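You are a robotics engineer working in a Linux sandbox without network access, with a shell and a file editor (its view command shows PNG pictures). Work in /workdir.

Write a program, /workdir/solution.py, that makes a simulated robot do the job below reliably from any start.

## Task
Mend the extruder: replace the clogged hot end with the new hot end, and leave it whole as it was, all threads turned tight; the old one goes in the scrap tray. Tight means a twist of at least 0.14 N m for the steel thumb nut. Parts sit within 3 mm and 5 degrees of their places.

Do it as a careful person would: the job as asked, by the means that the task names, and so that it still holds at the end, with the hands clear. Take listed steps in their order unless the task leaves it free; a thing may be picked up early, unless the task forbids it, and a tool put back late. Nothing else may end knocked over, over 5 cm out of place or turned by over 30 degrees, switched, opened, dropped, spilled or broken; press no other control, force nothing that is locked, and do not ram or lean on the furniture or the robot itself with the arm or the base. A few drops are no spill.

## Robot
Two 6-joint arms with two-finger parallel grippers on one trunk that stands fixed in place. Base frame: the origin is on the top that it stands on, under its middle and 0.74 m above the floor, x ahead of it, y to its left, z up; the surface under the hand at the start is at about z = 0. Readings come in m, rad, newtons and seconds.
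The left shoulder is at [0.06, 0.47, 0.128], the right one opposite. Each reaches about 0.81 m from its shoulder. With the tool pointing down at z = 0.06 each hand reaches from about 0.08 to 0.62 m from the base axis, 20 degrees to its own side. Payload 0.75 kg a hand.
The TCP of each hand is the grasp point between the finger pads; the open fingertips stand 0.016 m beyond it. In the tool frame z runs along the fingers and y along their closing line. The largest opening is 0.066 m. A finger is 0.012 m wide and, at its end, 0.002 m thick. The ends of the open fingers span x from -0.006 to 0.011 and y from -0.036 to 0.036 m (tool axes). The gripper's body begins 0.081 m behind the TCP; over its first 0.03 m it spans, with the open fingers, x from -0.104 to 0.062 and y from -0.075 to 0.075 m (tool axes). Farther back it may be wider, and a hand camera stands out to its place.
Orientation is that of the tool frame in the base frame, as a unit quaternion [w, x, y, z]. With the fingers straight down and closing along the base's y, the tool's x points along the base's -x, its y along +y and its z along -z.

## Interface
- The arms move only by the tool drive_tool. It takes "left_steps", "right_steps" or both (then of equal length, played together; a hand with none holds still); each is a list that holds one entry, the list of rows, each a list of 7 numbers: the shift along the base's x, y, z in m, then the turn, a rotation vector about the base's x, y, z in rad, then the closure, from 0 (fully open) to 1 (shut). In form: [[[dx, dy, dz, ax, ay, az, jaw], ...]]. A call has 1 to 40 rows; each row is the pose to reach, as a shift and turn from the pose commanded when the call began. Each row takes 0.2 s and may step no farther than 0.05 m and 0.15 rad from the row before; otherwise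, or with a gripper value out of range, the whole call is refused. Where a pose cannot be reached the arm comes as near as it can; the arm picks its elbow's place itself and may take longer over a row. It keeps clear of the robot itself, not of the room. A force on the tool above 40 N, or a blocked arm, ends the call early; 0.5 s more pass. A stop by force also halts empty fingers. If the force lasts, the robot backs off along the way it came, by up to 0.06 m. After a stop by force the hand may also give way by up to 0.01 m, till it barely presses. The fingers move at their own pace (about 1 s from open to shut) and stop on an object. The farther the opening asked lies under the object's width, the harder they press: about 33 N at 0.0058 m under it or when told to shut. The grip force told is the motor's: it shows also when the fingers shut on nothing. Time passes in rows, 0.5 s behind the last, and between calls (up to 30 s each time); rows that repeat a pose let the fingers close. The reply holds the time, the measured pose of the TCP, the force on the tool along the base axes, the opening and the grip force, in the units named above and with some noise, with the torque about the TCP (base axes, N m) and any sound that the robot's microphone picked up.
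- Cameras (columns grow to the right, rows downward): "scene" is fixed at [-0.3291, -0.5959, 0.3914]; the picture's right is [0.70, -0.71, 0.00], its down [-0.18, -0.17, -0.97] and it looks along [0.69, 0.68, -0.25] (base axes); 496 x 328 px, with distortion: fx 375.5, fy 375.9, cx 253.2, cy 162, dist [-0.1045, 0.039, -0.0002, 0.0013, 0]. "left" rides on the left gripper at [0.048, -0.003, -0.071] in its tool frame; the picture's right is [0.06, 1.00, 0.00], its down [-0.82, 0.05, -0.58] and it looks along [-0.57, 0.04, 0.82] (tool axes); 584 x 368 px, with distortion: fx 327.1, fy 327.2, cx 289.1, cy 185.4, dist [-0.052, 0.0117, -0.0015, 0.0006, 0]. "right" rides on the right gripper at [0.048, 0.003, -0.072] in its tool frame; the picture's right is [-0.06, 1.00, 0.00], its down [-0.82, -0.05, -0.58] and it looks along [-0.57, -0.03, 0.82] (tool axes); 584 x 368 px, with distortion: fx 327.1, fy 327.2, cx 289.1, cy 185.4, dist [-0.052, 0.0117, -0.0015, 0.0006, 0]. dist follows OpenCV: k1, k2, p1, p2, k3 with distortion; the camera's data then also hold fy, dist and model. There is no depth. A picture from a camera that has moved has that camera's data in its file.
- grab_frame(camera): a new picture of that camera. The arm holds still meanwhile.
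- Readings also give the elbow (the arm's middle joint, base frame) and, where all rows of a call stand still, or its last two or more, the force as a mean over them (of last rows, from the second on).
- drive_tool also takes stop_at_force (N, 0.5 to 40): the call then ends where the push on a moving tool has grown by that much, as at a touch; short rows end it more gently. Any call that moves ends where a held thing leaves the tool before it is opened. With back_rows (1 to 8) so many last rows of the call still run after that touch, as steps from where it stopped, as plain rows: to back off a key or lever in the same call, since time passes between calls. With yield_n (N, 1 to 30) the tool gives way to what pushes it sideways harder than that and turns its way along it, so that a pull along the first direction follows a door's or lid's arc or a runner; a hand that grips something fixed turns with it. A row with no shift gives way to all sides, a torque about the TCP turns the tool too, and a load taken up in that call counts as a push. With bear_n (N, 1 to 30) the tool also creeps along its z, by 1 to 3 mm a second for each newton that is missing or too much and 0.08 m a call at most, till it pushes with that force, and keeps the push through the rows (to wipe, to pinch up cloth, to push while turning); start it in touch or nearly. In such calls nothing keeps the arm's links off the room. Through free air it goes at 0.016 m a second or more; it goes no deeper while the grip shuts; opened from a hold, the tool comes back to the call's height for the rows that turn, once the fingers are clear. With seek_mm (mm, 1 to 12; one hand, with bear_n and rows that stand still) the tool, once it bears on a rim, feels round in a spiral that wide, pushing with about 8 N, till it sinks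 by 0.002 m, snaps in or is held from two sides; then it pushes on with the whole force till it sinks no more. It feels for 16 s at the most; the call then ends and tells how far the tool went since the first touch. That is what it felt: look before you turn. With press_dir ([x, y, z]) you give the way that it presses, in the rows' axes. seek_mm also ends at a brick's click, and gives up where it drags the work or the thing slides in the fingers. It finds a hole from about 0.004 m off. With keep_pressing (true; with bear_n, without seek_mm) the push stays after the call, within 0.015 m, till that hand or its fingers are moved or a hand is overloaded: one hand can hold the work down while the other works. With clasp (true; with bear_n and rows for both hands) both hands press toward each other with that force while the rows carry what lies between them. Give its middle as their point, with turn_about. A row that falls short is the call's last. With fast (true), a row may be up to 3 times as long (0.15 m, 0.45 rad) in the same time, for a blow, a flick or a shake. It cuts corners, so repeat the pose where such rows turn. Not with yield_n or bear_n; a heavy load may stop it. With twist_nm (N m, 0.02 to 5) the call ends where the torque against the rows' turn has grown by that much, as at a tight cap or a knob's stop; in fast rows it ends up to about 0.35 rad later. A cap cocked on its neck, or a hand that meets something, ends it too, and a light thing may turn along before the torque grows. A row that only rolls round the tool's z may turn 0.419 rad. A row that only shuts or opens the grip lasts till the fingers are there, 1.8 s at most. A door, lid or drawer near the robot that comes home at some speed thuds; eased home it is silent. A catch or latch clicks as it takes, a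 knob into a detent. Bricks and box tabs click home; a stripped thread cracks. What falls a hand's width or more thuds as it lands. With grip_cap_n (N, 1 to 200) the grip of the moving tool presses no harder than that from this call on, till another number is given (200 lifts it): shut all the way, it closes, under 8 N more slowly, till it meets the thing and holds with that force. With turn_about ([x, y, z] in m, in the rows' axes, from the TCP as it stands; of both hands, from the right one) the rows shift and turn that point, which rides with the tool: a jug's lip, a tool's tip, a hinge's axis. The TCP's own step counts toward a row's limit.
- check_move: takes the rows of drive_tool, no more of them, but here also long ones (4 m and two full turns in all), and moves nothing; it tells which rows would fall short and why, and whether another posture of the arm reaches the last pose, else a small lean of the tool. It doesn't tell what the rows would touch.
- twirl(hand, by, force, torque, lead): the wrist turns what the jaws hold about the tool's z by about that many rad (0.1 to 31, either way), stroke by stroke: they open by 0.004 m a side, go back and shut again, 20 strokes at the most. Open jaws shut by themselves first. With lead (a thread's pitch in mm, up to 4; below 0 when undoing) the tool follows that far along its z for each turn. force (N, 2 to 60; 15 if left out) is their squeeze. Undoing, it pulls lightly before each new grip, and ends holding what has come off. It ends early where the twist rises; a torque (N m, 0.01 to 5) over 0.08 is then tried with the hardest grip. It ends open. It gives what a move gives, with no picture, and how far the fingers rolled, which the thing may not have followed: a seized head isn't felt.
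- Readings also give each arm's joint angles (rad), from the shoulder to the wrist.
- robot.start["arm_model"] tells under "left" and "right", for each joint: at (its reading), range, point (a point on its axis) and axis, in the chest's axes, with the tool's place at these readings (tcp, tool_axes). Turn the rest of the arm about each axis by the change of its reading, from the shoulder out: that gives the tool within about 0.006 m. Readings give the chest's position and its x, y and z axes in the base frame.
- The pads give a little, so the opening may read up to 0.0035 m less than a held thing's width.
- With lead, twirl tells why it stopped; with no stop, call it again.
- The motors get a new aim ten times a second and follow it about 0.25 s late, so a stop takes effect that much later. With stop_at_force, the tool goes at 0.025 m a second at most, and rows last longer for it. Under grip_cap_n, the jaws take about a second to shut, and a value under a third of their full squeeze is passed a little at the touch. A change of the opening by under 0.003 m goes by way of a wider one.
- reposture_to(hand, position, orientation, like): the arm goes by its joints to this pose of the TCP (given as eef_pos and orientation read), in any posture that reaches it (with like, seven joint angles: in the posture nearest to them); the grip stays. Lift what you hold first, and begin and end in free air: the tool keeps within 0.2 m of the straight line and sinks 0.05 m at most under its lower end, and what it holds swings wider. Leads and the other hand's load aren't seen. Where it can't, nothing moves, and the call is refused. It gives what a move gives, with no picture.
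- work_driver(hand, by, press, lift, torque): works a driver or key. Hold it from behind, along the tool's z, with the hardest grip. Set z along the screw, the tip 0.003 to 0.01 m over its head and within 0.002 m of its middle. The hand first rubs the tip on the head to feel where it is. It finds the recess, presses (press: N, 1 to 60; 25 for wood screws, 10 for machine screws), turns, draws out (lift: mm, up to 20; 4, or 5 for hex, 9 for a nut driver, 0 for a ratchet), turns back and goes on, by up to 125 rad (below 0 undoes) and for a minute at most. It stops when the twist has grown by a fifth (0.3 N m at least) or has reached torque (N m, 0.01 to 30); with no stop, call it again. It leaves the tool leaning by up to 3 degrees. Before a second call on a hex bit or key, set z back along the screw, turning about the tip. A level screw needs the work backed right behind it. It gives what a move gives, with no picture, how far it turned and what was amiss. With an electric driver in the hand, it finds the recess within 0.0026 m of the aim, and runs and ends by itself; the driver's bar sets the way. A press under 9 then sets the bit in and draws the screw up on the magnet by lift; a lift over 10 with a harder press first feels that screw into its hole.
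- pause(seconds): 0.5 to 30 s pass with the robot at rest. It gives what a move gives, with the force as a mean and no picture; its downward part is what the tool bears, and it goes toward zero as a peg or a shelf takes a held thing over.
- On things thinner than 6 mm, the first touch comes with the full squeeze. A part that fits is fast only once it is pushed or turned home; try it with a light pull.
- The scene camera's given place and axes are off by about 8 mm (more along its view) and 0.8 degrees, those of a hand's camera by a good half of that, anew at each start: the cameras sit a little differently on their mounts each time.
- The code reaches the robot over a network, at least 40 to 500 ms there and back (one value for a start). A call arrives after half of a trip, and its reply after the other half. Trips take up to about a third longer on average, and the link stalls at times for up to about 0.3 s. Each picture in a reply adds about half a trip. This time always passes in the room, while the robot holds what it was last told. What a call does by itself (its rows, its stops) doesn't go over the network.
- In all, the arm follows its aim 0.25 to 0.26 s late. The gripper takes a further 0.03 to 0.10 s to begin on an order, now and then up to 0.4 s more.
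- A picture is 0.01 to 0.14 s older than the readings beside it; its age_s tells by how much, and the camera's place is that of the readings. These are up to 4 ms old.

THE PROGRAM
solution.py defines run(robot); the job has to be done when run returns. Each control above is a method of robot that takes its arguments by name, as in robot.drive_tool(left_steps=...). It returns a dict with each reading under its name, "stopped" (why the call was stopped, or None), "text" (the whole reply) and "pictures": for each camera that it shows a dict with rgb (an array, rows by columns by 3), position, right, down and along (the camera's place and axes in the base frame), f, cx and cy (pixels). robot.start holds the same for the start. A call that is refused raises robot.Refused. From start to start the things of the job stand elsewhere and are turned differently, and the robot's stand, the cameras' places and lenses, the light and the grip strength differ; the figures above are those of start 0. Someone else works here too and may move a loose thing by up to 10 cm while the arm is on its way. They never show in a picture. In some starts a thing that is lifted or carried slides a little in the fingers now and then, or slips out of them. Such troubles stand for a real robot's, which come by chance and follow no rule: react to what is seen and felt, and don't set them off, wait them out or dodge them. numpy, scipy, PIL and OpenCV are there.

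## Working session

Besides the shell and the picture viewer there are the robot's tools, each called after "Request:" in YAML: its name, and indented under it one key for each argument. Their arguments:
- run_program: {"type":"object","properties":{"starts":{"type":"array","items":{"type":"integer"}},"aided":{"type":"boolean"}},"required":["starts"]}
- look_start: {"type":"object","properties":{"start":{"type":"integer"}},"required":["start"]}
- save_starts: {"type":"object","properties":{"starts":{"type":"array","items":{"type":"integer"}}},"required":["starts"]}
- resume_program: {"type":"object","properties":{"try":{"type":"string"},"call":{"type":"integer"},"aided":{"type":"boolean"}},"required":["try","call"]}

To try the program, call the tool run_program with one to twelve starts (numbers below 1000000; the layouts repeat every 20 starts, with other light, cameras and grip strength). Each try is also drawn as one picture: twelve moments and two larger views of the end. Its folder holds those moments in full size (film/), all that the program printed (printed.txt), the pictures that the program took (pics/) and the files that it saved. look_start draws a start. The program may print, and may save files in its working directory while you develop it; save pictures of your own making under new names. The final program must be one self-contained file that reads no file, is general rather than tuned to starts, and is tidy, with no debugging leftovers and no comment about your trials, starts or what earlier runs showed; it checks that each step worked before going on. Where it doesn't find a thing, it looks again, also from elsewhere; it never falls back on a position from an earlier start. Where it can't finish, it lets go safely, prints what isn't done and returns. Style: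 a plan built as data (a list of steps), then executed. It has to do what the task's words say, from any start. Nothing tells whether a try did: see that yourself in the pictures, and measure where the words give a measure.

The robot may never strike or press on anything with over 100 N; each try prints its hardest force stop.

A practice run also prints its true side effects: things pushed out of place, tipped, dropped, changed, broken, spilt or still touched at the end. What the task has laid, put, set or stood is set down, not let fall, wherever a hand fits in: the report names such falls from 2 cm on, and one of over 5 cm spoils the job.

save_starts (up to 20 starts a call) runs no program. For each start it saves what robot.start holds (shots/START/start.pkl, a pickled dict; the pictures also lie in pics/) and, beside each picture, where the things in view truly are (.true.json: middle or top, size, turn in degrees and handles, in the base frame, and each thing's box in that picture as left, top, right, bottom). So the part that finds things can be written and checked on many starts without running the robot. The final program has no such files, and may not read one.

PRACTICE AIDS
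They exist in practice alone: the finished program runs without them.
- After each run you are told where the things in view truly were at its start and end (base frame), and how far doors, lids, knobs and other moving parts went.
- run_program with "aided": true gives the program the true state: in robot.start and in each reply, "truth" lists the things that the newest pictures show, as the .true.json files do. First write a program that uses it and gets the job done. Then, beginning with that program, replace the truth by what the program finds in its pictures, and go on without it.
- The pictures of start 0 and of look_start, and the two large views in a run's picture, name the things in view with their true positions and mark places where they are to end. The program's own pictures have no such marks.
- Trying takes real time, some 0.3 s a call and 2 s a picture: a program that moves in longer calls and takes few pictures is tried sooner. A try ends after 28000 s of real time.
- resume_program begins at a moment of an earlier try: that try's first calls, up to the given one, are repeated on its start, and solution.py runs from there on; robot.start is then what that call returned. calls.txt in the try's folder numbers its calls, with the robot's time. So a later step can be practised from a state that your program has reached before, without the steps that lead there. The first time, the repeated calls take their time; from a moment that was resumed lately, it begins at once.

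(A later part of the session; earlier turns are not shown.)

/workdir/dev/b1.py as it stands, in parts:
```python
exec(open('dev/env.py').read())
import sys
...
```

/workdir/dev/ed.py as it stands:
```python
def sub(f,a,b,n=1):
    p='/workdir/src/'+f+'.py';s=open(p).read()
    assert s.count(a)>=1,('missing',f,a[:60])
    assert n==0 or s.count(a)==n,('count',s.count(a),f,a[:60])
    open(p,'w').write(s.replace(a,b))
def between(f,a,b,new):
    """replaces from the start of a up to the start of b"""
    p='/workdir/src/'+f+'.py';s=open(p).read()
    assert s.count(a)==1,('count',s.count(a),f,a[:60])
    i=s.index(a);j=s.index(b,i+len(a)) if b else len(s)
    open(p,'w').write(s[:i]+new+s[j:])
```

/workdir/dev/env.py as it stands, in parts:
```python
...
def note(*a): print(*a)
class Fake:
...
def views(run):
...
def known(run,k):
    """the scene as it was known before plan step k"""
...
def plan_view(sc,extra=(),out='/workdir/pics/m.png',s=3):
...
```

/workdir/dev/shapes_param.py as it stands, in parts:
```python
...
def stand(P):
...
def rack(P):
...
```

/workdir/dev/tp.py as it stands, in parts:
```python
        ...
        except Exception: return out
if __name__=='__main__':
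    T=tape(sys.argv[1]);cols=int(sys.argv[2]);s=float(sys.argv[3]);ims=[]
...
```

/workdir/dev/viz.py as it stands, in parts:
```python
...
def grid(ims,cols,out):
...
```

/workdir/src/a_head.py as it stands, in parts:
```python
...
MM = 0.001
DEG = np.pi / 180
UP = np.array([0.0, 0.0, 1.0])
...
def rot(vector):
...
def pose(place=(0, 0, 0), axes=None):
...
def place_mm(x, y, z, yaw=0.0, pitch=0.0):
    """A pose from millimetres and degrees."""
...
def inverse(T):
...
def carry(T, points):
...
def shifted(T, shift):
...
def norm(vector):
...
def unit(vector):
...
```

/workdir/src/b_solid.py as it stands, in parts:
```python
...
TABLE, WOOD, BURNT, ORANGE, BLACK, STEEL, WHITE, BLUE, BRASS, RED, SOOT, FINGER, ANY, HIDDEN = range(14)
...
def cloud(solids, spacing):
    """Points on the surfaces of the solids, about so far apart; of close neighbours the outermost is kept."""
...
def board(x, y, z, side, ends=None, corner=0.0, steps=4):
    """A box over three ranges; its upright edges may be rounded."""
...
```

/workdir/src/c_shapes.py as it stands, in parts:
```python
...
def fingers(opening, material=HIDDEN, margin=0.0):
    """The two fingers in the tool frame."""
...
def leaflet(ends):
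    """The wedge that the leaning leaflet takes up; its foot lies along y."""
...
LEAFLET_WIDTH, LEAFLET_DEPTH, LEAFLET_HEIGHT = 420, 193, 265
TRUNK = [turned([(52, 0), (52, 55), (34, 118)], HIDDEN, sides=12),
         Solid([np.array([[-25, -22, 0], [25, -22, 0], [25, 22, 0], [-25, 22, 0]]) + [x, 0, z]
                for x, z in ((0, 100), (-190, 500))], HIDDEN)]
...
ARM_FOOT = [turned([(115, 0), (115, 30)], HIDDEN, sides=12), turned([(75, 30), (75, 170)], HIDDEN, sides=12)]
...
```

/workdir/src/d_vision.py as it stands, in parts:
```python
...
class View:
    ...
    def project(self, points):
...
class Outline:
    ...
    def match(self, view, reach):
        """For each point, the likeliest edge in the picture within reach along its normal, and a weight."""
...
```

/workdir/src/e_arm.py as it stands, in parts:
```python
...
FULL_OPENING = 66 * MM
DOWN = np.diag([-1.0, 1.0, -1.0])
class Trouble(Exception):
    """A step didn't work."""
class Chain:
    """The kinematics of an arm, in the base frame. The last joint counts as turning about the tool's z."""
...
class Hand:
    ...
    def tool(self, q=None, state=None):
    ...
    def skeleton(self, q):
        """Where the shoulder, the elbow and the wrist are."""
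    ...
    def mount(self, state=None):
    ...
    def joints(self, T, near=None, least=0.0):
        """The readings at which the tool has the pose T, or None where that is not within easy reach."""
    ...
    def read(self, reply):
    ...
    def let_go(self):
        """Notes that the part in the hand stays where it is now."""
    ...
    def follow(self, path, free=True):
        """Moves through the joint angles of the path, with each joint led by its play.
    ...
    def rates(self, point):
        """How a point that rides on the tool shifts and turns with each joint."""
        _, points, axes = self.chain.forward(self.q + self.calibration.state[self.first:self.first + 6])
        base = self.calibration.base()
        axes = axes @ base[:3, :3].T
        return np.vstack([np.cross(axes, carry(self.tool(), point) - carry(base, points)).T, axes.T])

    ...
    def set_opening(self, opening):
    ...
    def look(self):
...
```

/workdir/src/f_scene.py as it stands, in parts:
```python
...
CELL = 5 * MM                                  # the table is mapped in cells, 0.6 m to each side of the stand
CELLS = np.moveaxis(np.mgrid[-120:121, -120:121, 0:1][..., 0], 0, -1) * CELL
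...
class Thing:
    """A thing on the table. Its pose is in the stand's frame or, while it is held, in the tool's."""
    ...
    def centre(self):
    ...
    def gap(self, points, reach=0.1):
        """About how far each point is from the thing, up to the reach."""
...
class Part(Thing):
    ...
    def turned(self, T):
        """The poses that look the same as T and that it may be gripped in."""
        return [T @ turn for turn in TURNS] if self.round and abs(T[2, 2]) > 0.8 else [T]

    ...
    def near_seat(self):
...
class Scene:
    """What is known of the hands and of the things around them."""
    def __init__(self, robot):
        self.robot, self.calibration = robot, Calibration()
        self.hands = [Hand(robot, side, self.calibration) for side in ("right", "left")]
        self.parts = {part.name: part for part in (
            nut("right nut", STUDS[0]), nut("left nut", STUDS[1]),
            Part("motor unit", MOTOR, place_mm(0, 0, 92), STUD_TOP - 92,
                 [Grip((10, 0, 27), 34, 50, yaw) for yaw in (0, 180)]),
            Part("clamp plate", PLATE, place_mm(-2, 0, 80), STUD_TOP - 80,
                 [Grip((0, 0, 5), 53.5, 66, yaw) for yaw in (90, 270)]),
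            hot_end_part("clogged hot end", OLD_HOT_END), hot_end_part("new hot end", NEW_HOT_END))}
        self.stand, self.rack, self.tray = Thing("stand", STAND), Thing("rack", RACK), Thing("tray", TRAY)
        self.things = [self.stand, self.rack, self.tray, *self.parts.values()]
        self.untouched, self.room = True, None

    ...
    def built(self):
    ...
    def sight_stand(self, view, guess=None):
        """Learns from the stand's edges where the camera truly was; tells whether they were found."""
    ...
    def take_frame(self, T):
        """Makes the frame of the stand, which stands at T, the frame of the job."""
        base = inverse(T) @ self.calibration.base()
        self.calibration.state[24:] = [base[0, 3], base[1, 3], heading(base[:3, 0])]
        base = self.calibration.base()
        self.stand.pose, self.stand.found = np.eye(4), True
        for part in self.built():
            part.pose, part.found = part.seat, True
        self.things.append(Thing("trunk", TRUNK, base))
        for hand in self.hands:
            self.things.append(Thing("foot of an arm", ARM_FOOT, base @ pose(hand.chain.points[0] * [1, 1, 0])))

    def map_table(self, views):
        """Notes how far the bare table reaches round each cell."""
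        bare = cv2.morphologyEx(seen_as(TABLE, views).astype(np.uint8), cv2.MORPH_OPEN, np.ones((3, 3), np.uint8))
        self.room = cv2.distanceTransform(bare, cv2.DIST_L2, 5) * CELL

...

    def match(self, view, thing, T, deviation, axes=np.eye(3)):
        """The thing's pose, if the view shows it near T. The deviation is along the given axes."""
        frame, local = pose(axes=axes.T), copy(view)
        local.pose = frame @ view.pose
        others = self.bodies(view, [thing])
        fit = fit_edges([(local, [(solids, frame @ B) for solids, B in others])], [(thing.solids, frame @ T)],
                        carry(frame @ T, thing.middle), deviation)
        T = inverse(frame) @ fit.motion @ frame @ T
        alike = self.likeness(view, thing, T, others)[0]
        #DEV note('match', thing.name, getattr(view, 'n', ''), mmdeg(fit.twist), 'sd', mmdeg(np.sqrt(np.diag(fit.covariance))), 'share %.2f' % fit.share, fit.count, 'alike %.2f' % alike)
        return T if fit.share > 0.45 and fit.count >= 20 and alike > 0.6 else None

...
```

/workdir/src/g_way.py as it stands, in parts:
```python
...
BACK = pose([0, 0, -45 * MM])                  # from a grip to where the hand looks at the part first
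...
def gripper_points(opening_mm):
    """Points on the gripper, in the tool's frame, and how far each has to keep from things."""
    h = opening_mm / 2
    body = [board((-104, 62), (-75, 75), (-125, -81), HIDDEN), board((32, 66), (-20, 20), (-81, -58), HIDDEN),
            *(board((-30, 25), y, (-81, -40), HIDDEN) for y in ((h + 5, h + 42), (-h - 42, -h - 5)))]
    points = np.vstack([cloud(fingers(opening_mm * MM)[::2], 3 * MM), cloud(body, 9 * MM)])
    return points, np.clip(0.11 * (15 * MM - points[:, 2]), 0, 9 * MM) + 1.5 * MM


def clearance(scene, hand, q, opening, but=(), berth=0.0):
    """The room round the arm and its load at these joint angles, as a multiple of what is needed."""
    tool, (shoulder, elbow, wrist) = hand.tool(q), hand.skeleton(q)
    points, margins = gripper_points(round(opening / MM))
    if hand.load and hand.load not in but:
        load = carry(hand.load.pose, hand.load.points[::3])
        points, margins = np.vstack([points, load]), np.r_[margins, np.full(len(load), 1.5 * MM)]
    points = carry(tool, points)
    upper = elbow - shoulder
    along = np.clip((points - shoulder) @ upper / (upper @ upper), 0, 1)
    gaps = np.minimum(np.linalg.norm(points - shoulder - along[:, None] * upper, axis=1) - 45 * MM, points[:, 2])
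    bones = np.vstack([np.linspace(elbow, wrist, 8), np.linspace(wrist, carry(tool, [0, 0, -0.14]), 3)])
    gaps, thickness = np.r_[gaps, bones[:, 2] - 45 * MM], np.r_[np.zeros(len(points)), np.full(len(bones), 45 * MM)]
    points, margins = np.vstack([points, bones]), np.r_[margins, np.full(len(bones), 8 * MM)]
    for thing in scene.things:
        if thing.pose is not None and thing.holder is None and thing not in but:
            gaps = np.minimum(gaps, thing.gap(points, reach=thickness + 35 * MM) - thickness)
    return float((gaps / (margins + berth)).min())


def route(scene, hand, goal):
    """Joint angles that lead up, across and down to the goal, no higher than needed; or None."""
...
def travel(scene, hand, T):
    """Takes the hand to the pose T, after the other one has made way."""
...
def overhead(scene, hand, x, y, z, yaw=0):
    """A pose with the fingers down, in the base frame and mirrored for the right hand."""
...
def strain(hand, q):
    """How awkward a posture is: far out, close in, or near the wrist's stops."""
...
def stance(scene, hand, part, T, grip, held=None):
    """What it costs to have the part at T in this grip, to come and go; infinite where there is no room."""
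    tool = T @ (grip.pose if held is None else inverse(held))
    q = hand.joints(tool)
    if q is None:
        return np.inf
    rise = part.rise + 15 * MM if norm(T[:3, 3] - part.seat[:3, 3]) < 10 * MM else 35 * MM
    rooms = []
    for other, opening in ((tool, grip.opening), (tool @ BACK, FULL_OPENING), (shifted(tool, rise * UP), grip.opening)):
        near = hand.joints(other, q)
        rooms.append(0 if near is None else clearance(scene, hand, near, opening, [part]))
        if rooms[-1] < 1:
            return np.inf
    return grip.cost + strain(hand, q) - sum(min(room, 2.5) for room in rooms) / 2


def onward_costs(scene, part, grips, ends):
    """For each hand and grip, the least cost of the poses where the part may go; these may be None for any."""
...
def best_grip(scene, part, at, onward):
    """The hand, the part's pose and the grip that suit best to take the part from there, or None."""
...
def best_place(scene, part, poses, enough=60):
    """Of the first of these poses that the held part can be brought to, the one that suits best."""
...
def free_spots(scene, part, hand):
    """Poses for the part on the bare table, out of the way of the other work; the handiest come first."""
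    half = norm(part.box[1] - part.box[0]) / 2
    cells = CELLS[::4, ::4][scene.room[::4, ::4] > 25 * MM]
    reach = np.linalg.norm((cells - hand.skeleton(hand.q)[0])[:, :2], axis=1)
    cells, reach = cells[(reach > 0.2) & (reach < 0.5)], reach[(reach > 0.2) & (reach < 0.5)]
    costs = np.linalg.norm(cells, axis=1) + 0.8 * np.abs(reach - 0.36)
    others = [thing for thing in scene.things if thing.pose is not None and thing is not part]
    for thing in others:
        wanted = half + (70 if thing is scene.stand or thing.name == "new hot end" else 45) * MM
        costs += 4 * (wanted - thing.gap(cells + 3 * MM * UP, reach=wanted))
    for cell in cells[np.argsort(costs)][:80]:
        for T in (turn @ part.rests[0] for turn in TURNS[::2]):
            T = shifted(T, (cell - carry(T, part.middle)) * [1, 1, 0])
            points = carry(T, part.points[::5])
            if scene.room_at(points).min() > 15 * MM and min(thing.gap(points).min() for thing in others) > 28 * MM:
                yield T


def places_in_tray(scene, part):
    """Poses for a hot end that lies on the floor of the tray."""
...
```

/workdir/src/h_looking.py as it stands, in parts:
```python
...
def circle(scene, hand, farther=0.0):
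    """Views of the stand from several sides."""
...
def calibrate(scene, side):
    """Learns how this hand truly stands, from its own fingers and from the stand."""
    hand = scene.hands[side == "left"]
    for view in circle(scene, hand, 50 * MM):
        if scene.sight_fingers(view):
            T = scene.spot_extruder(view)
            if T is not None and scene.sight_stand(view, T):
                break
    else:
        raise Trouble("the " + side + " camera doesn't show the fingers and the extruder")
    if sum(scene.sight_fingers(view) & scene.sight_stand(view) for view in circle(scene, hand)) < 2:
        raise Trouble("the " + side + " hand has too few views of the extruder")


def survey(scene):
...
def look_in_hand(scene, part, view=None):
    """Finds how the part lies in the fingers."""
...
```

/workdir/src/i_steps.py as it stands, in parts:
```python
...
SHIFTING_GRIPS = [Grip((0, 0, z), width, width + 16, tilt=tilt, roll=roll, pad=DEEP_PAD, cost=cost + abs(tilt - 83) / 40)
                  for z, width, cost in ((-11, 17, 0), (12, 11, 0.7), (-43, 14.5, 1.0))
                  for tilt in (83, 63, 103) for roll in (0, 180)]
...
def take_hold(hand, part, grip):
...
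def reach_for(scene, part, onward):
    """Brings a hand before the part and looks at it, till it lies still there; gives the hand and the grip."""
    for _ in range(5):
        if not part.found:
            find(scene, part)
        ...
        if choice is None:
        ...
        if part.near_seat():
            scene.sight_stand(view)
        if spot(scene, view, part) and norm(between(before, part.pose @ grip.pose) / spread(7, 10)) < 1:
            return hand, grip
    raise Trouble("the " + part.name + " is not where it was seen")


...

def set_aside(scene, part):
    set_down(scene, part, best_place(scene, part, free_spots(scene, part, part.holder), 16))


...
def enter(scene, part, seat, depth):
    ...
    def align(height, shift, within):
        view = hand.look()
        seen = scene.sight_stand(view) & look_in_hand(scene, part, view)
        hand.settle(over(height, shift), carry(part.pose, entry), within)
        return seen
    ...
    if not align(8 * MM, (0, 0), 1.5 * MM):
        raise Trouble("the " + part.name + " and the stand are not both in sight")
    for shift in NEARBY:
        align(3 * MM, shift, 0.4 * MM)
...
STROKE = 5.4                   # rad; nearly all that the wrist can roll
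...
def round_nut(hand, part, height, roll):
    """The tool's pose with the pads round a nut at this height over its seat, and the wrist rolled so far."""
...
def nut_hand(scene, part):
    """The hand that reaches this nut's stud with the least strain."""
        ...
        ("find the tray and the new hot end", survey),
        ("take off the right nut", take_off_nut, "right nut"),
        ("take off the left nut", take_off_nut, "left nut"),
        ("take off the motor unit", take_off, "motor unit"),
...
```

View /workdir/runs/015_start0/film.png

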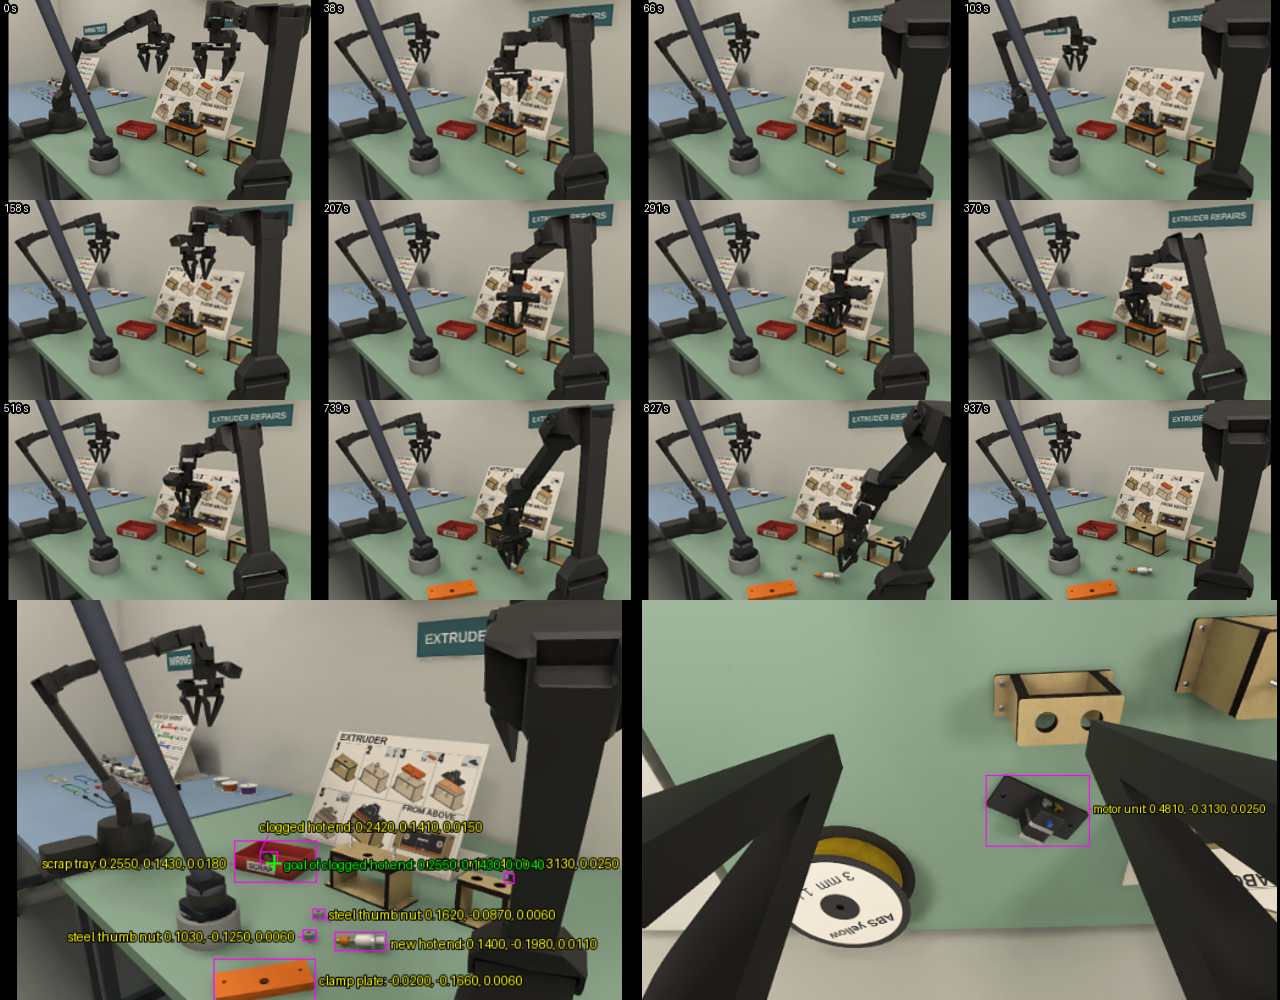

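```bash
cd /workdir && cat > dev/x_body.py <<'EOF'
def body_pics(scene):
    R,L=scene.hands
    base=scene.calibration.base()
    T=base@place_mm(200,130,240)@pose(axes=DOWN)
    travel(scene,L,T)
    target=carry(T,[0,0,-0.09])
    # camera looks along +y
    best=None
    for pitch in (-100,-95,-105,-90,-110,-85):
        axes=base[:3,:3]@place_mm(0,0,0,90,pitch)[:3,:3]@DOWN
        V=pose(target-axes@(R.mount()[:3,3]+0.30*unit([-0.3,0,1])),axes)
        q=R.joints(V);note(pitch,q,axes)
        if q is not None: best=q;break
    R.follow([R.q+(best-R.q)*k/20 for k in range(1,21)])
    out=[]
    for k,(roll,op) in enumerate(((-2.6,66),(-1.8,66),(-1.0,66),(-.2,66),(.55,66),(1.35,66),(2.1,66),(2.1,30),(.55,30),(-1.0,30))):
        L.set_opening(op*MM);q=L.q.copy();q[5]=roll;L.follow([q])
        v=R.look();out.append((v.n,v.pose,L.tool(),L.opening,L.q,L.skeleton(L.q)))
    _pk.dump(out,open('body.pkl','wb'))
PLAN=PLAN[:3]+[('body',body_pics)]
EOF
python build.py dev/x_body.py
```

```text
1913 lines
```

Request:
run_program:
  starts: [4]

```text
start 4: the program ran to its end; ended at 155 s after 71 calls; force stops 0; side effects: none; picture: runs/016_start4/film.png
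truly, at the start (base frame, m): new hot end middle [0.121, 0.032, 0.011], turned 64.0 degrees; clamp plate middle [0.248, 0.01, 0.086], turned -90.0 degrees; motor unit middle [0.25, 0.01, 0.117], turned -90.0 degrees; steel thumb nut middle [0.252, 0.062, 0.104], turned -90.0 degrees; steel thumb nut middle [0.252, -0.042, 0.104], turned -90.0 degrees; clogged hot end middle [0.24, 0.01, 0.06], turned -90.0 degrees; scrap tray middle [0.237, 0.282, 0.018], turned -94.0 degrees; extruder leaflet middle [0.508, -0.059, 0.133], turned -92.0 degrees
truly, at the end (base frame, m): new hot end middle [0.121, 0.032, 0.011], turned 64.0 degrees; clamp plate middle [0.248, 0.01, 0.086], turned -90.0 degrees; motor unit middle [0.25, 0.01, 0.117], turned -90.0 degrees; steel thumb nut middle [0.252, 0.062, 0.104], turned -90.0 degrees; steel thumb nut middle [0.252, -0.042, 0.104], turned -90.0 degrees; clogged hot end middle [0.24, 0.01, 0.06], turned -90.0 degrees; scrap tray middle [0.237, 0.282, 0.018], turned -94.0 degrees; extruder leaflet middle [0.508, -0.059, 0.133], turned -92.0 degrees
The extruder is mended.
```

```bash
cd /workdir && cat > dev/body.py <<'EOF'
exec(open('dev/env.py').read())
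get,ns=views('016_start4');B=pickle.load(open('runs/016_start4/body.pkl','rb'))
def ortho(k,axis,s=2.4):
    n,P,tool,op,q,sk=B[k];v=get(n)
    u,z=np.meshgrid(np.arange(-120,120,1/s),np.arange(-250,30,1/s))
    pts=np.zeros(u.shape+(3,));pts[...,axis]=u;pts[...,2]=z
    px=v.project(carry(tool,pts*MM)).astype(np.float32)
    im=cv2.remap(v.rgb,px[...,0],px[...,1],cv2.INTER_CUBIC);im=np.clip(255*(np.maximum(im,0)/255.)**0.6,0,255).astype(np.uint8)[:,:,::-1].copy()
    for a in range(-120,120,20): 
        for b in range(-240,30,20): cv2.circle(im,(int((a+120)*s),int((b+250)*s)),1,(0,255,255) if a and b else (0,0,255),-1)
    for b in range(-240,30,40): cv2.putText(im,str(b),(2,int((b+250)*s)+4),0,.4,(0,255,255))
    for a in range(-80,120,40): cv2.putText(im,str(a),(int((a+120)*s)-8,12),0,.4,(0,255,255))
    cv2.putText(im,'xy'[axis]+' eye '+str((carry(inverse(tool),P[:3,3])/MM).round()),(40,im.shape[0]-6),0,.5,(0,255,255))
    return im
if __name__=='__main__':
    for k,b in enumerate(B): print(k,(carry(inverse(b[2]),b[1][:3,3])/MM).round(),b[3],(carry(inverse(b[2]),b[5])/MM).round()[2])
EOF
OMP_NUM_THREADS=1 python dev/body.py
```

```text
0 [274. -31.  52.] 0.066 [  -0.    0. -200.]
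1 [ 168. -218.   53.] 0.066 [  -0.    0. -200.]
2 [ -40. -271.   53.] 0.066 [  -0.    0. -200.]
3 [-223. -160.   54.] 0.066 [  -0.    0. -200.]
4 [-272.   35.   54.] 0.066 [  -0.    0. -200.]
5 [-166.  220.   53.] 0.066 [  -0.   -0. -200.]
6 [ 27. 274.  52.] 0.066 [  -0.   -0. -200.]
7 [ 28. 274.  52.] 0.03 [  -0.   -0. -200.]
8 [-274.   34.   54.] 0.03 [  -0.    0. -200.]
9 [ -37. -273.   53.] 0.03 [  -0.    0. -200.]
```

```bash
cd /workdir && OMP_NUM_THREADS=1 python -c "
exec(open('dev/body.py').read().split('if __name__')[0])
grid([ortho(0,1,2),ortho(4,1,2),ortho(8,1,2),ortho(6,0,2),ortho(2,0,2),ortho(7,0,2)],3,'pics/m.png')"
```

```text
(no output)
```

View /workdir/pics/m.png

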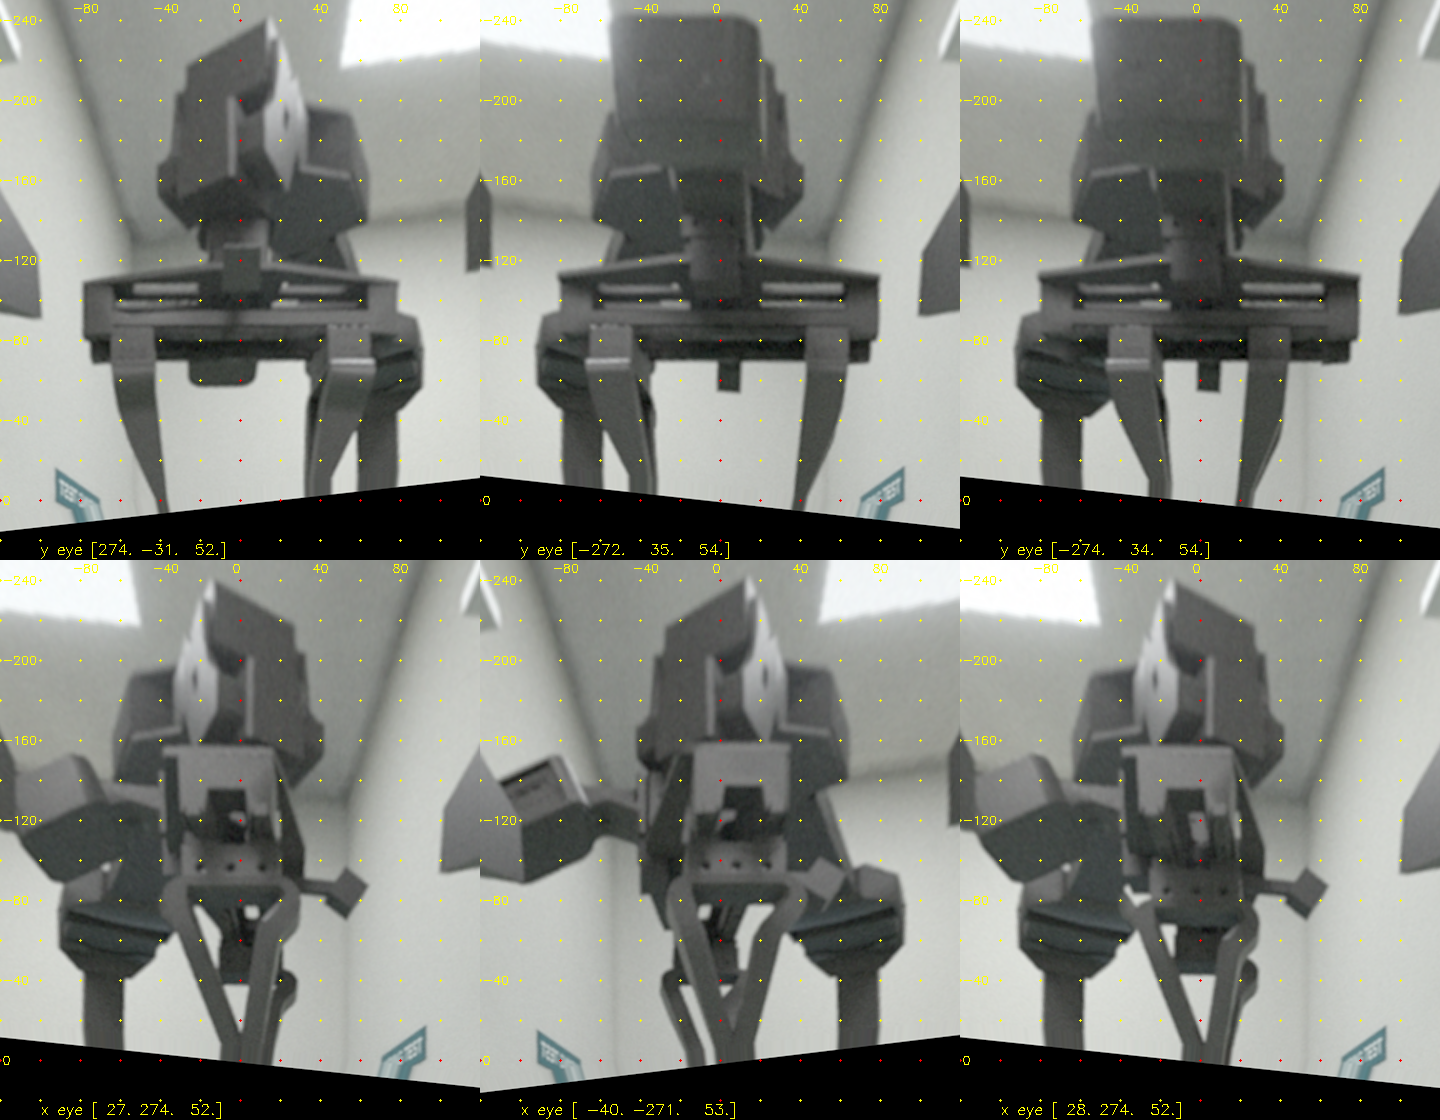

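```bash
cd /workdir
python - <<'EOF'
import sys;sys.path.insert(0,'dev')
from ed import *
between('g_way','    body = [board((-104','    return points, np.clip','''    boxes = [((-27, 27), (-76, 76), (-115, -81)), ((-38, 31), (-23, 23), (-160, -92)),
             ((-114, -35), (-23, 23), (-140, -94)), ((25, 64), (-11, 11), (-96, -66)),
             ((-28, 27), (h + 4, h + 30), (-81, -40)), ((-28, 27), (-h - 30, -h - 4), (-81, -40))]
    points = np.vstack([cloud(fingers(opening_mm * MM)[::2], 3 * MM), cloud([board(*box, HIDDEN) for box in boxes], 9 * MM)])
''')
sub('g_way','carry(tool, [0, 0, -0.14]), 3)','carry(tool, [0, 0, -0.17]), 2)')
sub('g_way','np.argsort(costs)][:80]','np.argsort(costs)][:400]')
sub('g_way','''    q = hand.joints(tool)
    if q is None:
        return np.inf
    rise''','''    q = hand.joints(tool) if tool[2, 2] < -0.3 else None
    if q is None:
        return np.inf
    rise''')
sub('g_way','return grip.cost + strain(hand, q) - sum','return grip.cost + strain(hand, q) + 4 * abs(tool[2, 1]) - sum')
sub('f_scene','if self.round and abs(T[2, 2]) > 0.8 else [T]','if self.round else [T]')
between('f_scene','''        base = self.calibration.base()
        self.stand.pose''','    def map_table','''        self.stand.pose, self.stand.found = np.eye(4), True
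        for part in self.built():
            part.pose, part.found = part.seat, True
        self.place_robot()

    def place_robot(self):
        """Puts the trunk and the feet of the arms where the calibration now has them."""
        for thing, place in zip(self.own, [np.zeros(3)] + [hand.chain.points[0] * [1, 1, 0] for hand in self.hands]):
            thing.pose, thing.found = self.calibration.base() @ pose(place), True

''')
sub('f_scene','''        self.things = [self.stand, self.rack, self.tray, *self.parts.values()]
''','''        self.own = [Thing("trunk", TRUNK), Thing("foot of an arm", ARM_FOOT), Thing("foot of an arm", ARM_FOOT)]
        self.things = [self.stand, self.rack, self.tray, *self.parts.values(), *self.own]
''')
sub('h_looking','''too few views of the extruder")
''','''too few views of the extruder")
    scene.place_robot()
''')
sub('f_scene','def match(self, view, thing, T, deviation, axes=np.eye(3)):','def match(self, view, thing, T, deviation, axes=np.eye(3)):')
sub('f_scene','fit.count >= 20 and alike > 0.6 else None','fit.count >= 20 and alike > (0.45 if thing.holder else 0.6) else None')
sub('i_steps','''        seen = scene.sight_stand(view) & look_in_hand(scene, part, view)
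''','''        scene.sight_stand(view)
        seen = look_in_hand(scene, part, view)
''')
sub('i_steps','''        raise Trouble("the " + part.name + " and the stand are not both in sight")
''','''        set_aside(scene, part)
        raise Trouble("the " + part.name + " doesn't lie right in the fingers")
''')
EOF
cat lay.py; ls shots | tr '\n' ' '; ls shots/0 shots/0/pics; cat shots/0/pics/000_scene.true.json | head -c 600
```

```text
import json,pickle
for s in range(20):
    th={}
    for c in ['scene','left','right']:
        d=json.load(open(f'shots/{s}/pics/000_{c}.true.json'))
        for t in d['things']:
            th.setdefault(t['name'],t)
    st=pickle.load(open(f'shots/{s}/start.pkl','rb'))
    def f(n):
        t=th.get(n)
        return f"{t['centre'][:2]} {t['yaw']:.0f}" if t else None
    print(s,'motor',f('motor unit'),'new',f('new hot end'),'tray',f('scrap tray'),'leaf',f('extruder leaflet'))
    print('    sh',st['arm_model']['left']['point'][1],st['arm_model']['right']['point'][1],st['chest position'],'L',st['left_eef_pos'],'R',st['right_eef_pos'],'cam',st['pictures']['scene']['position'], [n for n in th if n not in ['motor unit','new hot end','scrap tray','extruder leaflet','clamp plate','steel thumb nut','clogged hot end','scrap']])
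0 1 10 11 12 13 14 15 16 17 18 19 2 3 4 5 6 7 8 9 shots/0:
pics
start.pkl

shots/0/pics:
000_left.json
000_left.png
000_left.true.json
000_right.json
000_right.png
000_right.true.json
000_scene.json
000_scene.png
000_scene.true.json
{"time_s": 0.0, "things": [{"name": "new hot end", "centre": [0.186, -0.222, 0.011], "size": [0.028, 0.028, 0.079], "yaw": 174.0, "tilt": 83, "foot_top_z": [-0.009, 0.032], "box": [289, 261, 322, 286]}, {"name": "clamp plate", "centre": [0.298, -0.09, 0.086], "size": [0.128, 0.054, 0.012], "yaw": -90.0, "tilt": 0, "foot_top_z": [0.08, 0.092], "box": [262, 198, 319, 219]}, {"name": "motor unit", "centre": [0.3, -0.09, 0.117], "size": [0.128, 0.054, 0.05], "yaw": -90.0, "tilt": 0, "foot_top_z": [0.092, 0.142], "box": [264, 182, 320, 213]}, {"name": "steel thumb nut", "centre": [0.302, -0.038, 0.
```

```bash
cd /workdir && cat > dev/feas.py <<'EOF'
exec(open('/workdir/dev/env.py').read())
import json,sys
_n=note
def note(*a): pass
def layout(s):
    th={}
    for c in ['scene','left','right']:
        for t in json.load(open(f'/workdir/shots/{s}/pics/000_{c}.true.json'))['things']: th.setdefault(t['name'],t)
    st=pickle.load(open(f'/workdir/shots/{s}/start.pkl','rb'));sc=Scene(Fake(st));S=np.array(th['motor unit']['centre'])*[1,1,0]
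    sc.take_frame(pose(S));B=sc.calibration.base()
    def at(t,yaw=0,z=0): return B@pose([*t['centre'][:2],z],rot([0,0,(t['yaw']+yaw)*DEG]))
    sc.rack.pose=place_mm(30,-220,0);sc.tray.pose=at(th['scrap tray']);sc.rack.found=sc.tray.found=True
    if 'extruder leaflet' in th: sc.things.append(Thing('leaflet',leaflet((-210,210)),at(th['extruder leaflet'],90)@place_mm(-LEAFLET_DEPTH/2,0,0)))
    p=sc.parts['new hot end']
    if 'new hot end' in th:
        t=th['new hot end'];T=place_mm(0,0,0,t['yaw']+90)@p.rests[0];p.pose=shifted(T,carry(B,t['centre'])*[1,1,0]-carry(T,p.middle)*[1,1,0]+(t['centre'][2]-.011)*UP);p.found=True
    c=CELLS.reshape(-1,3);b=carry(inverse(B),c)
    bare=(b[:,0]>-.15)&(b[:,0]<.68)&(np.abs(b[:,1])<.6)&(np.linalg.norm(b[:,:2]-[.55,-.49],axis=1)>.12)
    for t in sc.things:
        if t.pose is not None: bare&=t.gap(c+2*MM*UP,.02)>0
    sc.room=cv2.distanceTransform(bare.reshape(241,241).astype(np.uint8),cv2.DIST_L2,5)*CELL
    for h in sc.hands: h.q=h.joints(overhead(sc,h,250,400,310))
    return sc
def go(sc,h,T,tag):
    q=h.joints(T);ok=q is not None and route(sc,h,q) is not None
    if not ok: print(' NOROUTE',tag,end='')
    if q is not None: h.q=q
def pick(sc,p,on):
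    c=best_grip(sc,p,p.pose,on)
    if not c: return False
    h,p.pose,g=c;T=p.pose@g.pose;h.opening=FULL_OPENING;go(sc,h,T@BACK,'pick');h.q=h.joints(T,h.q);rise=p.rise+8*MM if p.near_seat() else .022;take_hold(h,p,g);h.opening=g.width;h.q=h.joints(shifted(T,rise*UP),h.q);return True
def put(sc,p,T,up=.018):
    h=p.holder;go(sc,h,shifted(T,up*UP)@inverse(p.pose),'put');h.q=h.joints(T@inverse(p.pose),h.q);h.let_go();h.opening=FULL_OPENING;h.q=h.joints(h.tool()@BACK,h.q)
    print(' %s:%s(%d,%d)'%(p.name[:5],h.side[0],*(p.centre()[:2]/MM)),end='')
    go(sc,h,overhead(sc,h,250,400,310),'park')
def get(sc,p,ends):
    for _ in range(3):
        on=onward_costs(sc,p,p.grips,ends)
        if not pick(sc,p,on) and not pick(sc,p,onward_costs(sc,p,SHIFTING_GRIPS if p.name.endswith('hot end') else p.grips,None)): raise Trouble('no hand '+p.name)
        if ends is None or any(stance(sc,p.holder,p,T,p.grip,p.pose)<np.inf for T in ends): return
        print(' shift',end='');put(sc,p,best_place(sc,p,(T for T in free_spots(sc,p,p.holder) if best_grip(sc,p,T,on)),8))
def whole(s):
    sc=layout(s);P=sc.parts;t=time.time();print(s,end='')
    try:
        for n in ('right nut','left nut'):
            p=P[n];h=nut_hand(sc,p);go(sc,h,round_nut(h,p,38*MM,STROKE/2),'nut');h.q=h.joints(round_nut(h,p,0,-STROKE/2));p.pose=h.tool()@inverse(p.grips[0].pose);take_hold(h,p,p.grips[0]);h.opening=.019;h.q=h.joints(shifted(h.tool(),.028*UP),h.q);put(sc,p,best_place(sc,p,free_spots(sc,p,h),16))
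        for n in ('motor unit','clamp plate'):
            p=P[n];get(sc,p,None);put(sc,p,best_place(sc,p,free_spots(sc,p,p.holder),16))
        p=P['clogged hot end'];get(sc,p,list(places_in_tray(sc,p)));put(sc,p,best_place(sc,p,places_in_tray(sc,p)),.05)
        for n in ('new hot end','clamp plate','motor unit','right nut','left nut'):
            p=P[n]
            if p.pose is None: print(' (no hot end)',end='');continue
            get(sc,p,p.turned(p.seat)[::6 if 'nut' in n else 1]);put(sc,p,best_place(sc,p,p.turned(p.seat)),p.rise+.018);p.pose=p.seat
    except Trouble as e: print(' FAIL',e,end='')
    print(' %.0fs'%(time.time()-t),flush=True)
if __name__=='__main__':
    for s in sys.argv[1:]: whole(int(s))
EOF
export OMP_NUM_THREADS=1; (python dev/feas.py 0 1 2 3 4 5 6 7 8 9 > /tmp/a.txt 2>&1 &  python dev/feas.py 10 11 12 13 14 15 16 17 18 19 > /tmp/b.txt 2>&1; wait); cat /tmp/a.txt /tmp/b.txt | sed 's/ clamp:.(-2,0) motor.*(2,52)/ OK/; s/ clamp:.(-1,0) motor.*left :.([12],5[12])/ OK/' | cut -c1-260
```

```text
0 right:r(-140,0) left :r(-200,-40) motor:r(179,-220) clamp:r(-319,-80) clogg:l(-62,229) new h:r(-9,0) clamp:r(-2,0) motor:r(0,0) right:r(1,-52) left :r(1,51) 14s
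1 right:r(-120,-120) left :l(-120,100) motor:l(-239,160) clamp:l(219,300) clogg:l(30,295) new h:r(-10,0) clamp:l(-2,0) motor:l(0,0) right:r(1,-52) left :l(1,52) 14s
2 right:r(-139,-80) left :l(-119,160) motor:r(-199,-200) clamp:r(199,-400) clogg:l(6,311) new h:r(-10,0) clamp:r(-2,0) motor:r(0,0) right:r(1,-52) left :l(1,52) 14s
3 right:r(-139,-40) left :r(-219,-40) motor:r(-219,-180) clamp:r(139,-459) clogg:r(124,239) shift new h:r(-119,-120) new h:r(-10,0) clamp:r(-2,0) motor:r(0,0) right:r(1,-52) left :r(1,51) 27s
4 right:r(-140,-120) left :l(-120,140) motor:l(159,280) clamp:l(-259,160) clogg:l(-14,250) shift new h:l(-160,100) new h:l(-10,0) clamp:l(-2,0) motor:l(0,0) right:r(1,-52) left :l(1,52) 24s
5 right:l(-139,80) left :l(119,100) motor:l(-239,160) clamp:l(239,439) clogg:l(-86,189) shift new h:l(80,240) new h:l(-10,0) clamp:l(-2,0) motor:l(0,0) right:l(1,-51) left :l(1,52) 28s
6 right:r(-140,-20) left :r(-120,-100) motor:r(-259,-80) clamp:r(99,-399) clogg:l(-72,278) shift new h:r(-80,-200) new h:r(-10,0) clamp:r(-2,0) motor:r(0,0) right:r(1,-52) left :r(1,51) 30s
Traceback (most recent call last):
  File "/workdir/dev/feas.py", line 57, in <module>
    for s in sys.argv[1:]: whole(int(s))
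                           ~~~~~^^^^^^^^
  File "/workdir/dev/feas.py", line 43, in whole
    sc=layout(s);P=sc.parts;t=time.time();print(s,end='')
  File "/workdir/dev/feas.py", line 12, in layout
    sc.rack.pose=place_mm(30,-220,0);sc.tray.pose=at(th['scrap tray']);sc.rack.found=sc.tray.found=True
                                                     ~~^^^^^^^^^^^^^^
KeyError: 'scrap tray'
10 right:r(-140,-120) left :l(-160,100) motor:l(159,300) clamp:l(-279,160) clogg:l(-20,147) shift new h:r(-80,-200) new h:r(-10,0) clamp:l(-2,0) motor:l(0,0) right:r(1,-52) left :l(1,52) 24s
11 right:r(-120,-80) left :l(-140,100) motor:r(-239,-140) clamp:r(119,-380) clogg:l(-52,261) new h:r(-9,0) clamp:r(-2,0) motor:r(0,0) right:r(1,-52) left :l(1,52) 13s
12 right:l(-120,80) left :l(79,180) motor:l(-239,120) clamp:l(159,280) clogg:l(-42,176) new h:l(-10,0) clamp:l(-2,0) motor:l(0,0) right:l(1,-51) left :l(1,52) 15s
Traceback (most recent call last):
  File "/workdir/dev/feas.py", line 57, in <module>
    for s in sys.argv[1:]: whole(int(s))
                           ~~~~~^^^^^^^^
  File "/workdir/dev/feas.py", line 43, in whole
    sc=layout(s);P=sc.parts;t=time.time();print(s,end='')
  File "/workdir/dev/feas.py", line 12, in layout
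    sc.rack.pose=place_mm(30,-220,0);sc.tray.pose=at(th['scrap tray']);sc.rack.found=sc.tray.found=True
                                                     ~~^^^^^^^^^^^^^^
KeyError: 'scrap tray'
```

```bash
cd /workdir && sed -i "s/at(th\['scrap tray'\])/at(th.get('scrap tray') or th.get('scrap') or dict(centre=[.2,.3],yaw=-90))/" dev/feas.py; export OMP_NUM_THREADS=1; (python dev/feas.py 7 8 9 13 14 > /tmp/a.txt 2>&1 &  python dev/feas.py 15 16 17 18 19 > /tmp/b.txt 2>&1; wait); cat /tmp/a.txt /tmp/b.txt | sed 's/ clamp:.(-2,0) motor.*(1,5[12])/ OK/' | cut -c1-260; python build.py dev
```

```text
Traceback (most recent call last):
  File "/workdir/dev/feas.py", line 57, in <module>
    for s in sys.argv[1:]: whole(int(s))
                           ~~~~~^^^^^^^^
  File "/workdir/dev/feas.py", line 43, in whole
    sc=layout(s);P=sc.parts;t=time.time();print(s,end='')
  File "/workdir/dev/feas.py", line 12, in layout
    sc.rack.pose=place_mm(30,-220,0);sc.tray.pose=at(th.get('scrap tray') or th.get('scrap') or dict(centre=[.2,.3],yaw=-90));sc.rack.found=sc.tray.found=True
                                                  ~~^^^^^^^^^^^^^^^^^^^^^^^^^^^^^^^^^^^^^^^^^^^^^^^^^^^^^^^^^^^^^^^^^^^^^^^^^
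  File "/workdir/dev/feas.py", line 11, in at
    def at(t,yaw=0,z=0): return B@pose([*t['centre'][:2],z],rot([0,0,(t['yaw']+yaw)*DEG]))
                                         ~^^^^^^^^^^
KeyError: 'centre'
15 right:r(-120,-80) left :l(-120,160) motor:r(-239,-140) clamp:r(179,-240) clogg:l(44,202) shift new h:r(-100,-200) new h:r(-9,0) OK 25s
16 right:r(-160,-40) left :r(-120,-100) motor:r(-279,-100) clamp:r(-100,-220) clogg:l(125,236) shift new h:r(-160,39) new h:r(-9,0) OK 26s
17 right:r(-119,-80) left :l(-119,160) motor:r(-199,-180) clamp:r(239,-320) clogg:l(31,196) new h:r(-10,0) OK 17s
18 right:l(-120,60) left :l(79,160) motor:l(-219,140) clamp:l(219,340) clogg:l(64,270) new h:r(-10,0) OK 19s
19 right:r(-140,-40) left :r(-140,39) motor:r(-259,-80) clamp:r(-100,-200) clogg:l(108,252) new h:r(-9,0) OK 16s
1899 lines
```

```bash
cd /workdir && sed -i "s/ or th.get('scrap') or/ or/" dev/feas.py; export OMP_NUM_THREADS=1; (python dev/feas.py 7 8 9 > /tmp/a.txt 2>&1 &  python dev/feas.py 13 14 > /tmp/b.txt 2>&1; wait); cat /tmp/a.txt /tmp/b.txt | sed 's/ clamp:.(-2,0) motor.*(1,5[12])/ OK/' | cut -c1-260
```

```text
7 right:r(-120,-40) left :r(-199,-40) motor:r(-259,-160) clamp:r(139,-419) clogg:l(0,412) new h:r(-10,0) OK 19s
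8 right:r(119,-20) left :r(99,-100) motor:r(159,-439) clamp:r(-219,-180) clogg:l(49,412) new h:r(-10,0) OK 17s
9 right:r(-140,-20) left :r(-120,39) motor:r(-239,-100) clamp:r(59,-459) clogg:l(-50,412) new h:r(-10,0) OK 19s
13 right:r(-140,-120) left :r(-220,-40) motor:r(-339,-80) clamp:r(-100,-220) clogg:l(-100,412) new h:r(-10,0) OK 18s
14 right:r(-139,-40) left :r(-219,-40) motor:r(239,-240) clamp:r(-179,-160) clogg:l(49,412) shift new h:r(139,-140) new h:r(-10,0) OK 28s
```

Request:
run_program:
  starts: [4,10,12]

```text
start 4: the program crashed; ended at 335 s after 148 calls; force stops 0; side effects: none; picture: runs/017_start4/film.png
truly, at the start (base frame, m): new hot end middle [0.121, 0.032, 0.011], turned 64.0 degrees; clamp plate middle [0.248, 0.01, 0.086], turned -90.0 degrees; motor unit middle [0.25, 0.01, 0.117], turned -90.0 degrees; steel thumb nut middle [0.252, 0.062, 0.104], turned -90.0 degrees; steel thumb nut middle [0.252, -0.042, 0.104], turned -90.0 degrees; clogged hot end middle [0.24, 0.01, 0.06], turned -90.0 degrees; scrap tray middle [0.237, 0.282, 0.018], turned -94.0 degrees; extruder leaflet middle [0.508, -0.059, 0.133], turned -92.0 degrees
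truly, at the end (base frame, m): new hot end middle [0.121, 0.032, 0.011], turned 64.0 degrees; clamp plate middle [0.248, 0.01, 0.086], turned -90.0 degrees; motor unit middle [0.25, 0.01, 0.117], turned -90.0 degrees; steel thumb nut middle [0.252, 0.062, 0.104], turned -90.0 degrees; steel thumb nut middle [0.109, -0.105, 0.006], turned -163.0 degrees; clogged hot end middle [0.24, 0.01, 0.06], turned -90.0 degrees; scrap top [0.237, 0.282, 0.004], turned -94.0 degrees; scrap tray middle [0.237, 0.282, 0.018], turned -94.0 degrees; extruder leaflet middle [0.508, -0.059, 0.133], turned -92.0 degrees
Traceback (most recent call last):
  File "solution.py", line 1852, in run
    trouble = safely(action, scene, *arguments)
  File "solution.py", line 1832, in safely
    action(*arguments)
    ~~~~~~^^^^^^^^^^^^
  File "solution.py", line 1711, in take_off_nut
    unscrew(scene, part)
    ~~~~~~~^^^^^^^^^^^^^
  File "solution.py", line 1629, in unscrew
    hand, height = come_to_nut(scene, part, STROKE / 2)
                   ~~~~~~~~~~~^^^^^^^^^^^^^^^^^^^^^^^^^
  File "solution.py", line 1594, in come_to_nut
    hand = nut_hand(scene, part)
  File "solution.py", line 1589, in nut_hand
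    return min(scene.hands, key=cost)
  File "solution.py", line 1588, in cost
    return np.inf if T is None else strain(hand, hand.joints(T))
                                    ~~~~~~^^^^^^^^^^^^^^^^^^^^^^
  File "solution.py", line 1190, in strain
    shoulder, _, wrist = hand.skeleton(q)
                         ~~~~~~~~~~~~~^^^
  File "solution.py", line 628, in skeleton
    points = self.chain.forward(q + self.calibration.state[self.first:self.first + 6])[1]
                                ~~^~~~~~~~~~~~~~~~~~~~~~~~~~~~~~~~~~~~~~~~~~~~~~~~~~~
TypeError: unsupported operand type(s) for +: 'NoneType' and 'float'

start 10: the program ran to its end; ended at 1214 s after 536 calls; force stops 0; side effects: none; picture: runs/017_start10/film.png
truly, at the start (base frame, m): new hot end middle [0.126, -0.01, 0.011], turned 66.0 degrees; clamp plate middle [0.248, 0.01, 0.086], turned -90.0 degrees; motor unit middle [0.25, 0.01, 0.117], turned -90.0 degrees; steel thumb nut middle [0.252, 0.062, 0.104], turned -90.0 degrees; steel thumb nut middle [0.252, -0.042, 0.104], turned -90.0 degrees; clogged hot end middle [0.24, 0.01, 0.06], turned -90.0 degrees; scrap top [0.229, 0.179, 0.004], turned -90.0 degrees; scrap tray middle [0.229, 0.179, 0.018], turned -90.0 degrees; extruder leaflet middle [0.491, -0.065, 0.133], turned -101.0 degrees
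truly, at the end (base frame, m): new hot end middle [0.17, -0.187, 0.011], turned -91.0 degrees; clamp plate middle [0.395, 0.306, 0.006], turned -60.0 degrees; motor unit middle [-0.031, 0.17, 0.025], turned -90.0 degrees; steel thumb nut middle [0.111, -0.107, 0.006], turned -159.0 degrees; clogged hot end middle [0.211, 0.176, 0.015], turned -25.0 degrees; scrap top [0.229, 0.177, 0.004], turned -90.0 degrees; scrap tray middle [0.229, 0.177, 0.018], turned -90.0 degrees; yellow filament spool middle [0.55, -0.49, 0.03], turned -65.0 degrees
trouble 401 put_on the new hot end doesn't lie right in the fingers
trouble 440 put_on the new hot end doesn't lie right in the fingers
trouble 478 put_on the new hot end doesn't lie right in the fingers
trouble 514 put_on the new hot end sticks above its seat
Stopped, because the new hot end sticks above its seat. Not done: put in the new hot end; put on the clamp plate; put on the motor unit; screw on the right nut; screw on the left nut; take the hands away.

start 12: the program ran to its end; ended at 466 s after 148 calls; force stops 0; side effects: ex nut1 is still touched; picture: runs/017_start12/film.png
truly, at the start (base frame, m): new hot end middle [0.135, 0.001, 0.011], turned 160.0 degrees; clamp plate middle [0.248, 0.06, 0.086], turned -90.0 degrees; motor unit middle [0.25, 0.06, 0.117], turned -90.0 degrees; steel thumb nut middle [0.252, 0.112, 0.104], turned -90.0 degrees; steel thumb nut middle [0.252, 0.008, 0.104], turned -90.0 degrees; clogged hot end middle [0.24, 0.06, 0.06], turned -90.0 degrees; scrap top [0.213, 0.258, 0.004], turned -104.0 degrees; extruder leaflet middle [0.525, -0.06, 0.133], turned -101.0 degrees; scrap tray middle [0.213, 0.258, 0.018], turned -104.0 degrees
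truly, at the end (base frame, m): new hot end middle [0.135, 0.001, 0.011], turned 160.0 degrees; clamp plate middle [0.248, 0.06, 0.086], turned -90.0 degrees; motor unit middle [0.25, 0.06, 0.117], turned -90.0 degrees; steel thumb nut middle [0.252, 0.112, 0.104], turned -90.0 degrees; steel thumb nut middle [0.239, 0.401, 0.302], turned 52.0 degrees; clogged hot end middle [0.24, 0.06, 0.06], turned -90.0 degrees; scrap top [0.213, 0.258, 0.004], turned -104.0 degrees; scrap tray middle [0.213, 0.258, 0.018], turned -104.0 degrees; yellow filament spool middle [0.55, -0.44, 0.03], turned -65.0 degrees
trouble 135 take_off_nut there is no room to put the right nut
trouble 138 take_off_nut there is no room to put the right nut
trouble 141 take_off_nut there is no room to put the right nut
trouble 144 take_off_nut there is no room to put the right nut
trouble 147 set_aside there is no room to put the right nut
Stopped, because there is no room to put the right nut. Not done: take off the right nut; take off the left nut; take off the motor unit; take off the clamp plate; lay the clogged hot end in the scrap tray; put in the new hot end; put on the clamp plate; put on the motor unit; screw on the right nut; screw on the left nut; take the hands away.
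```

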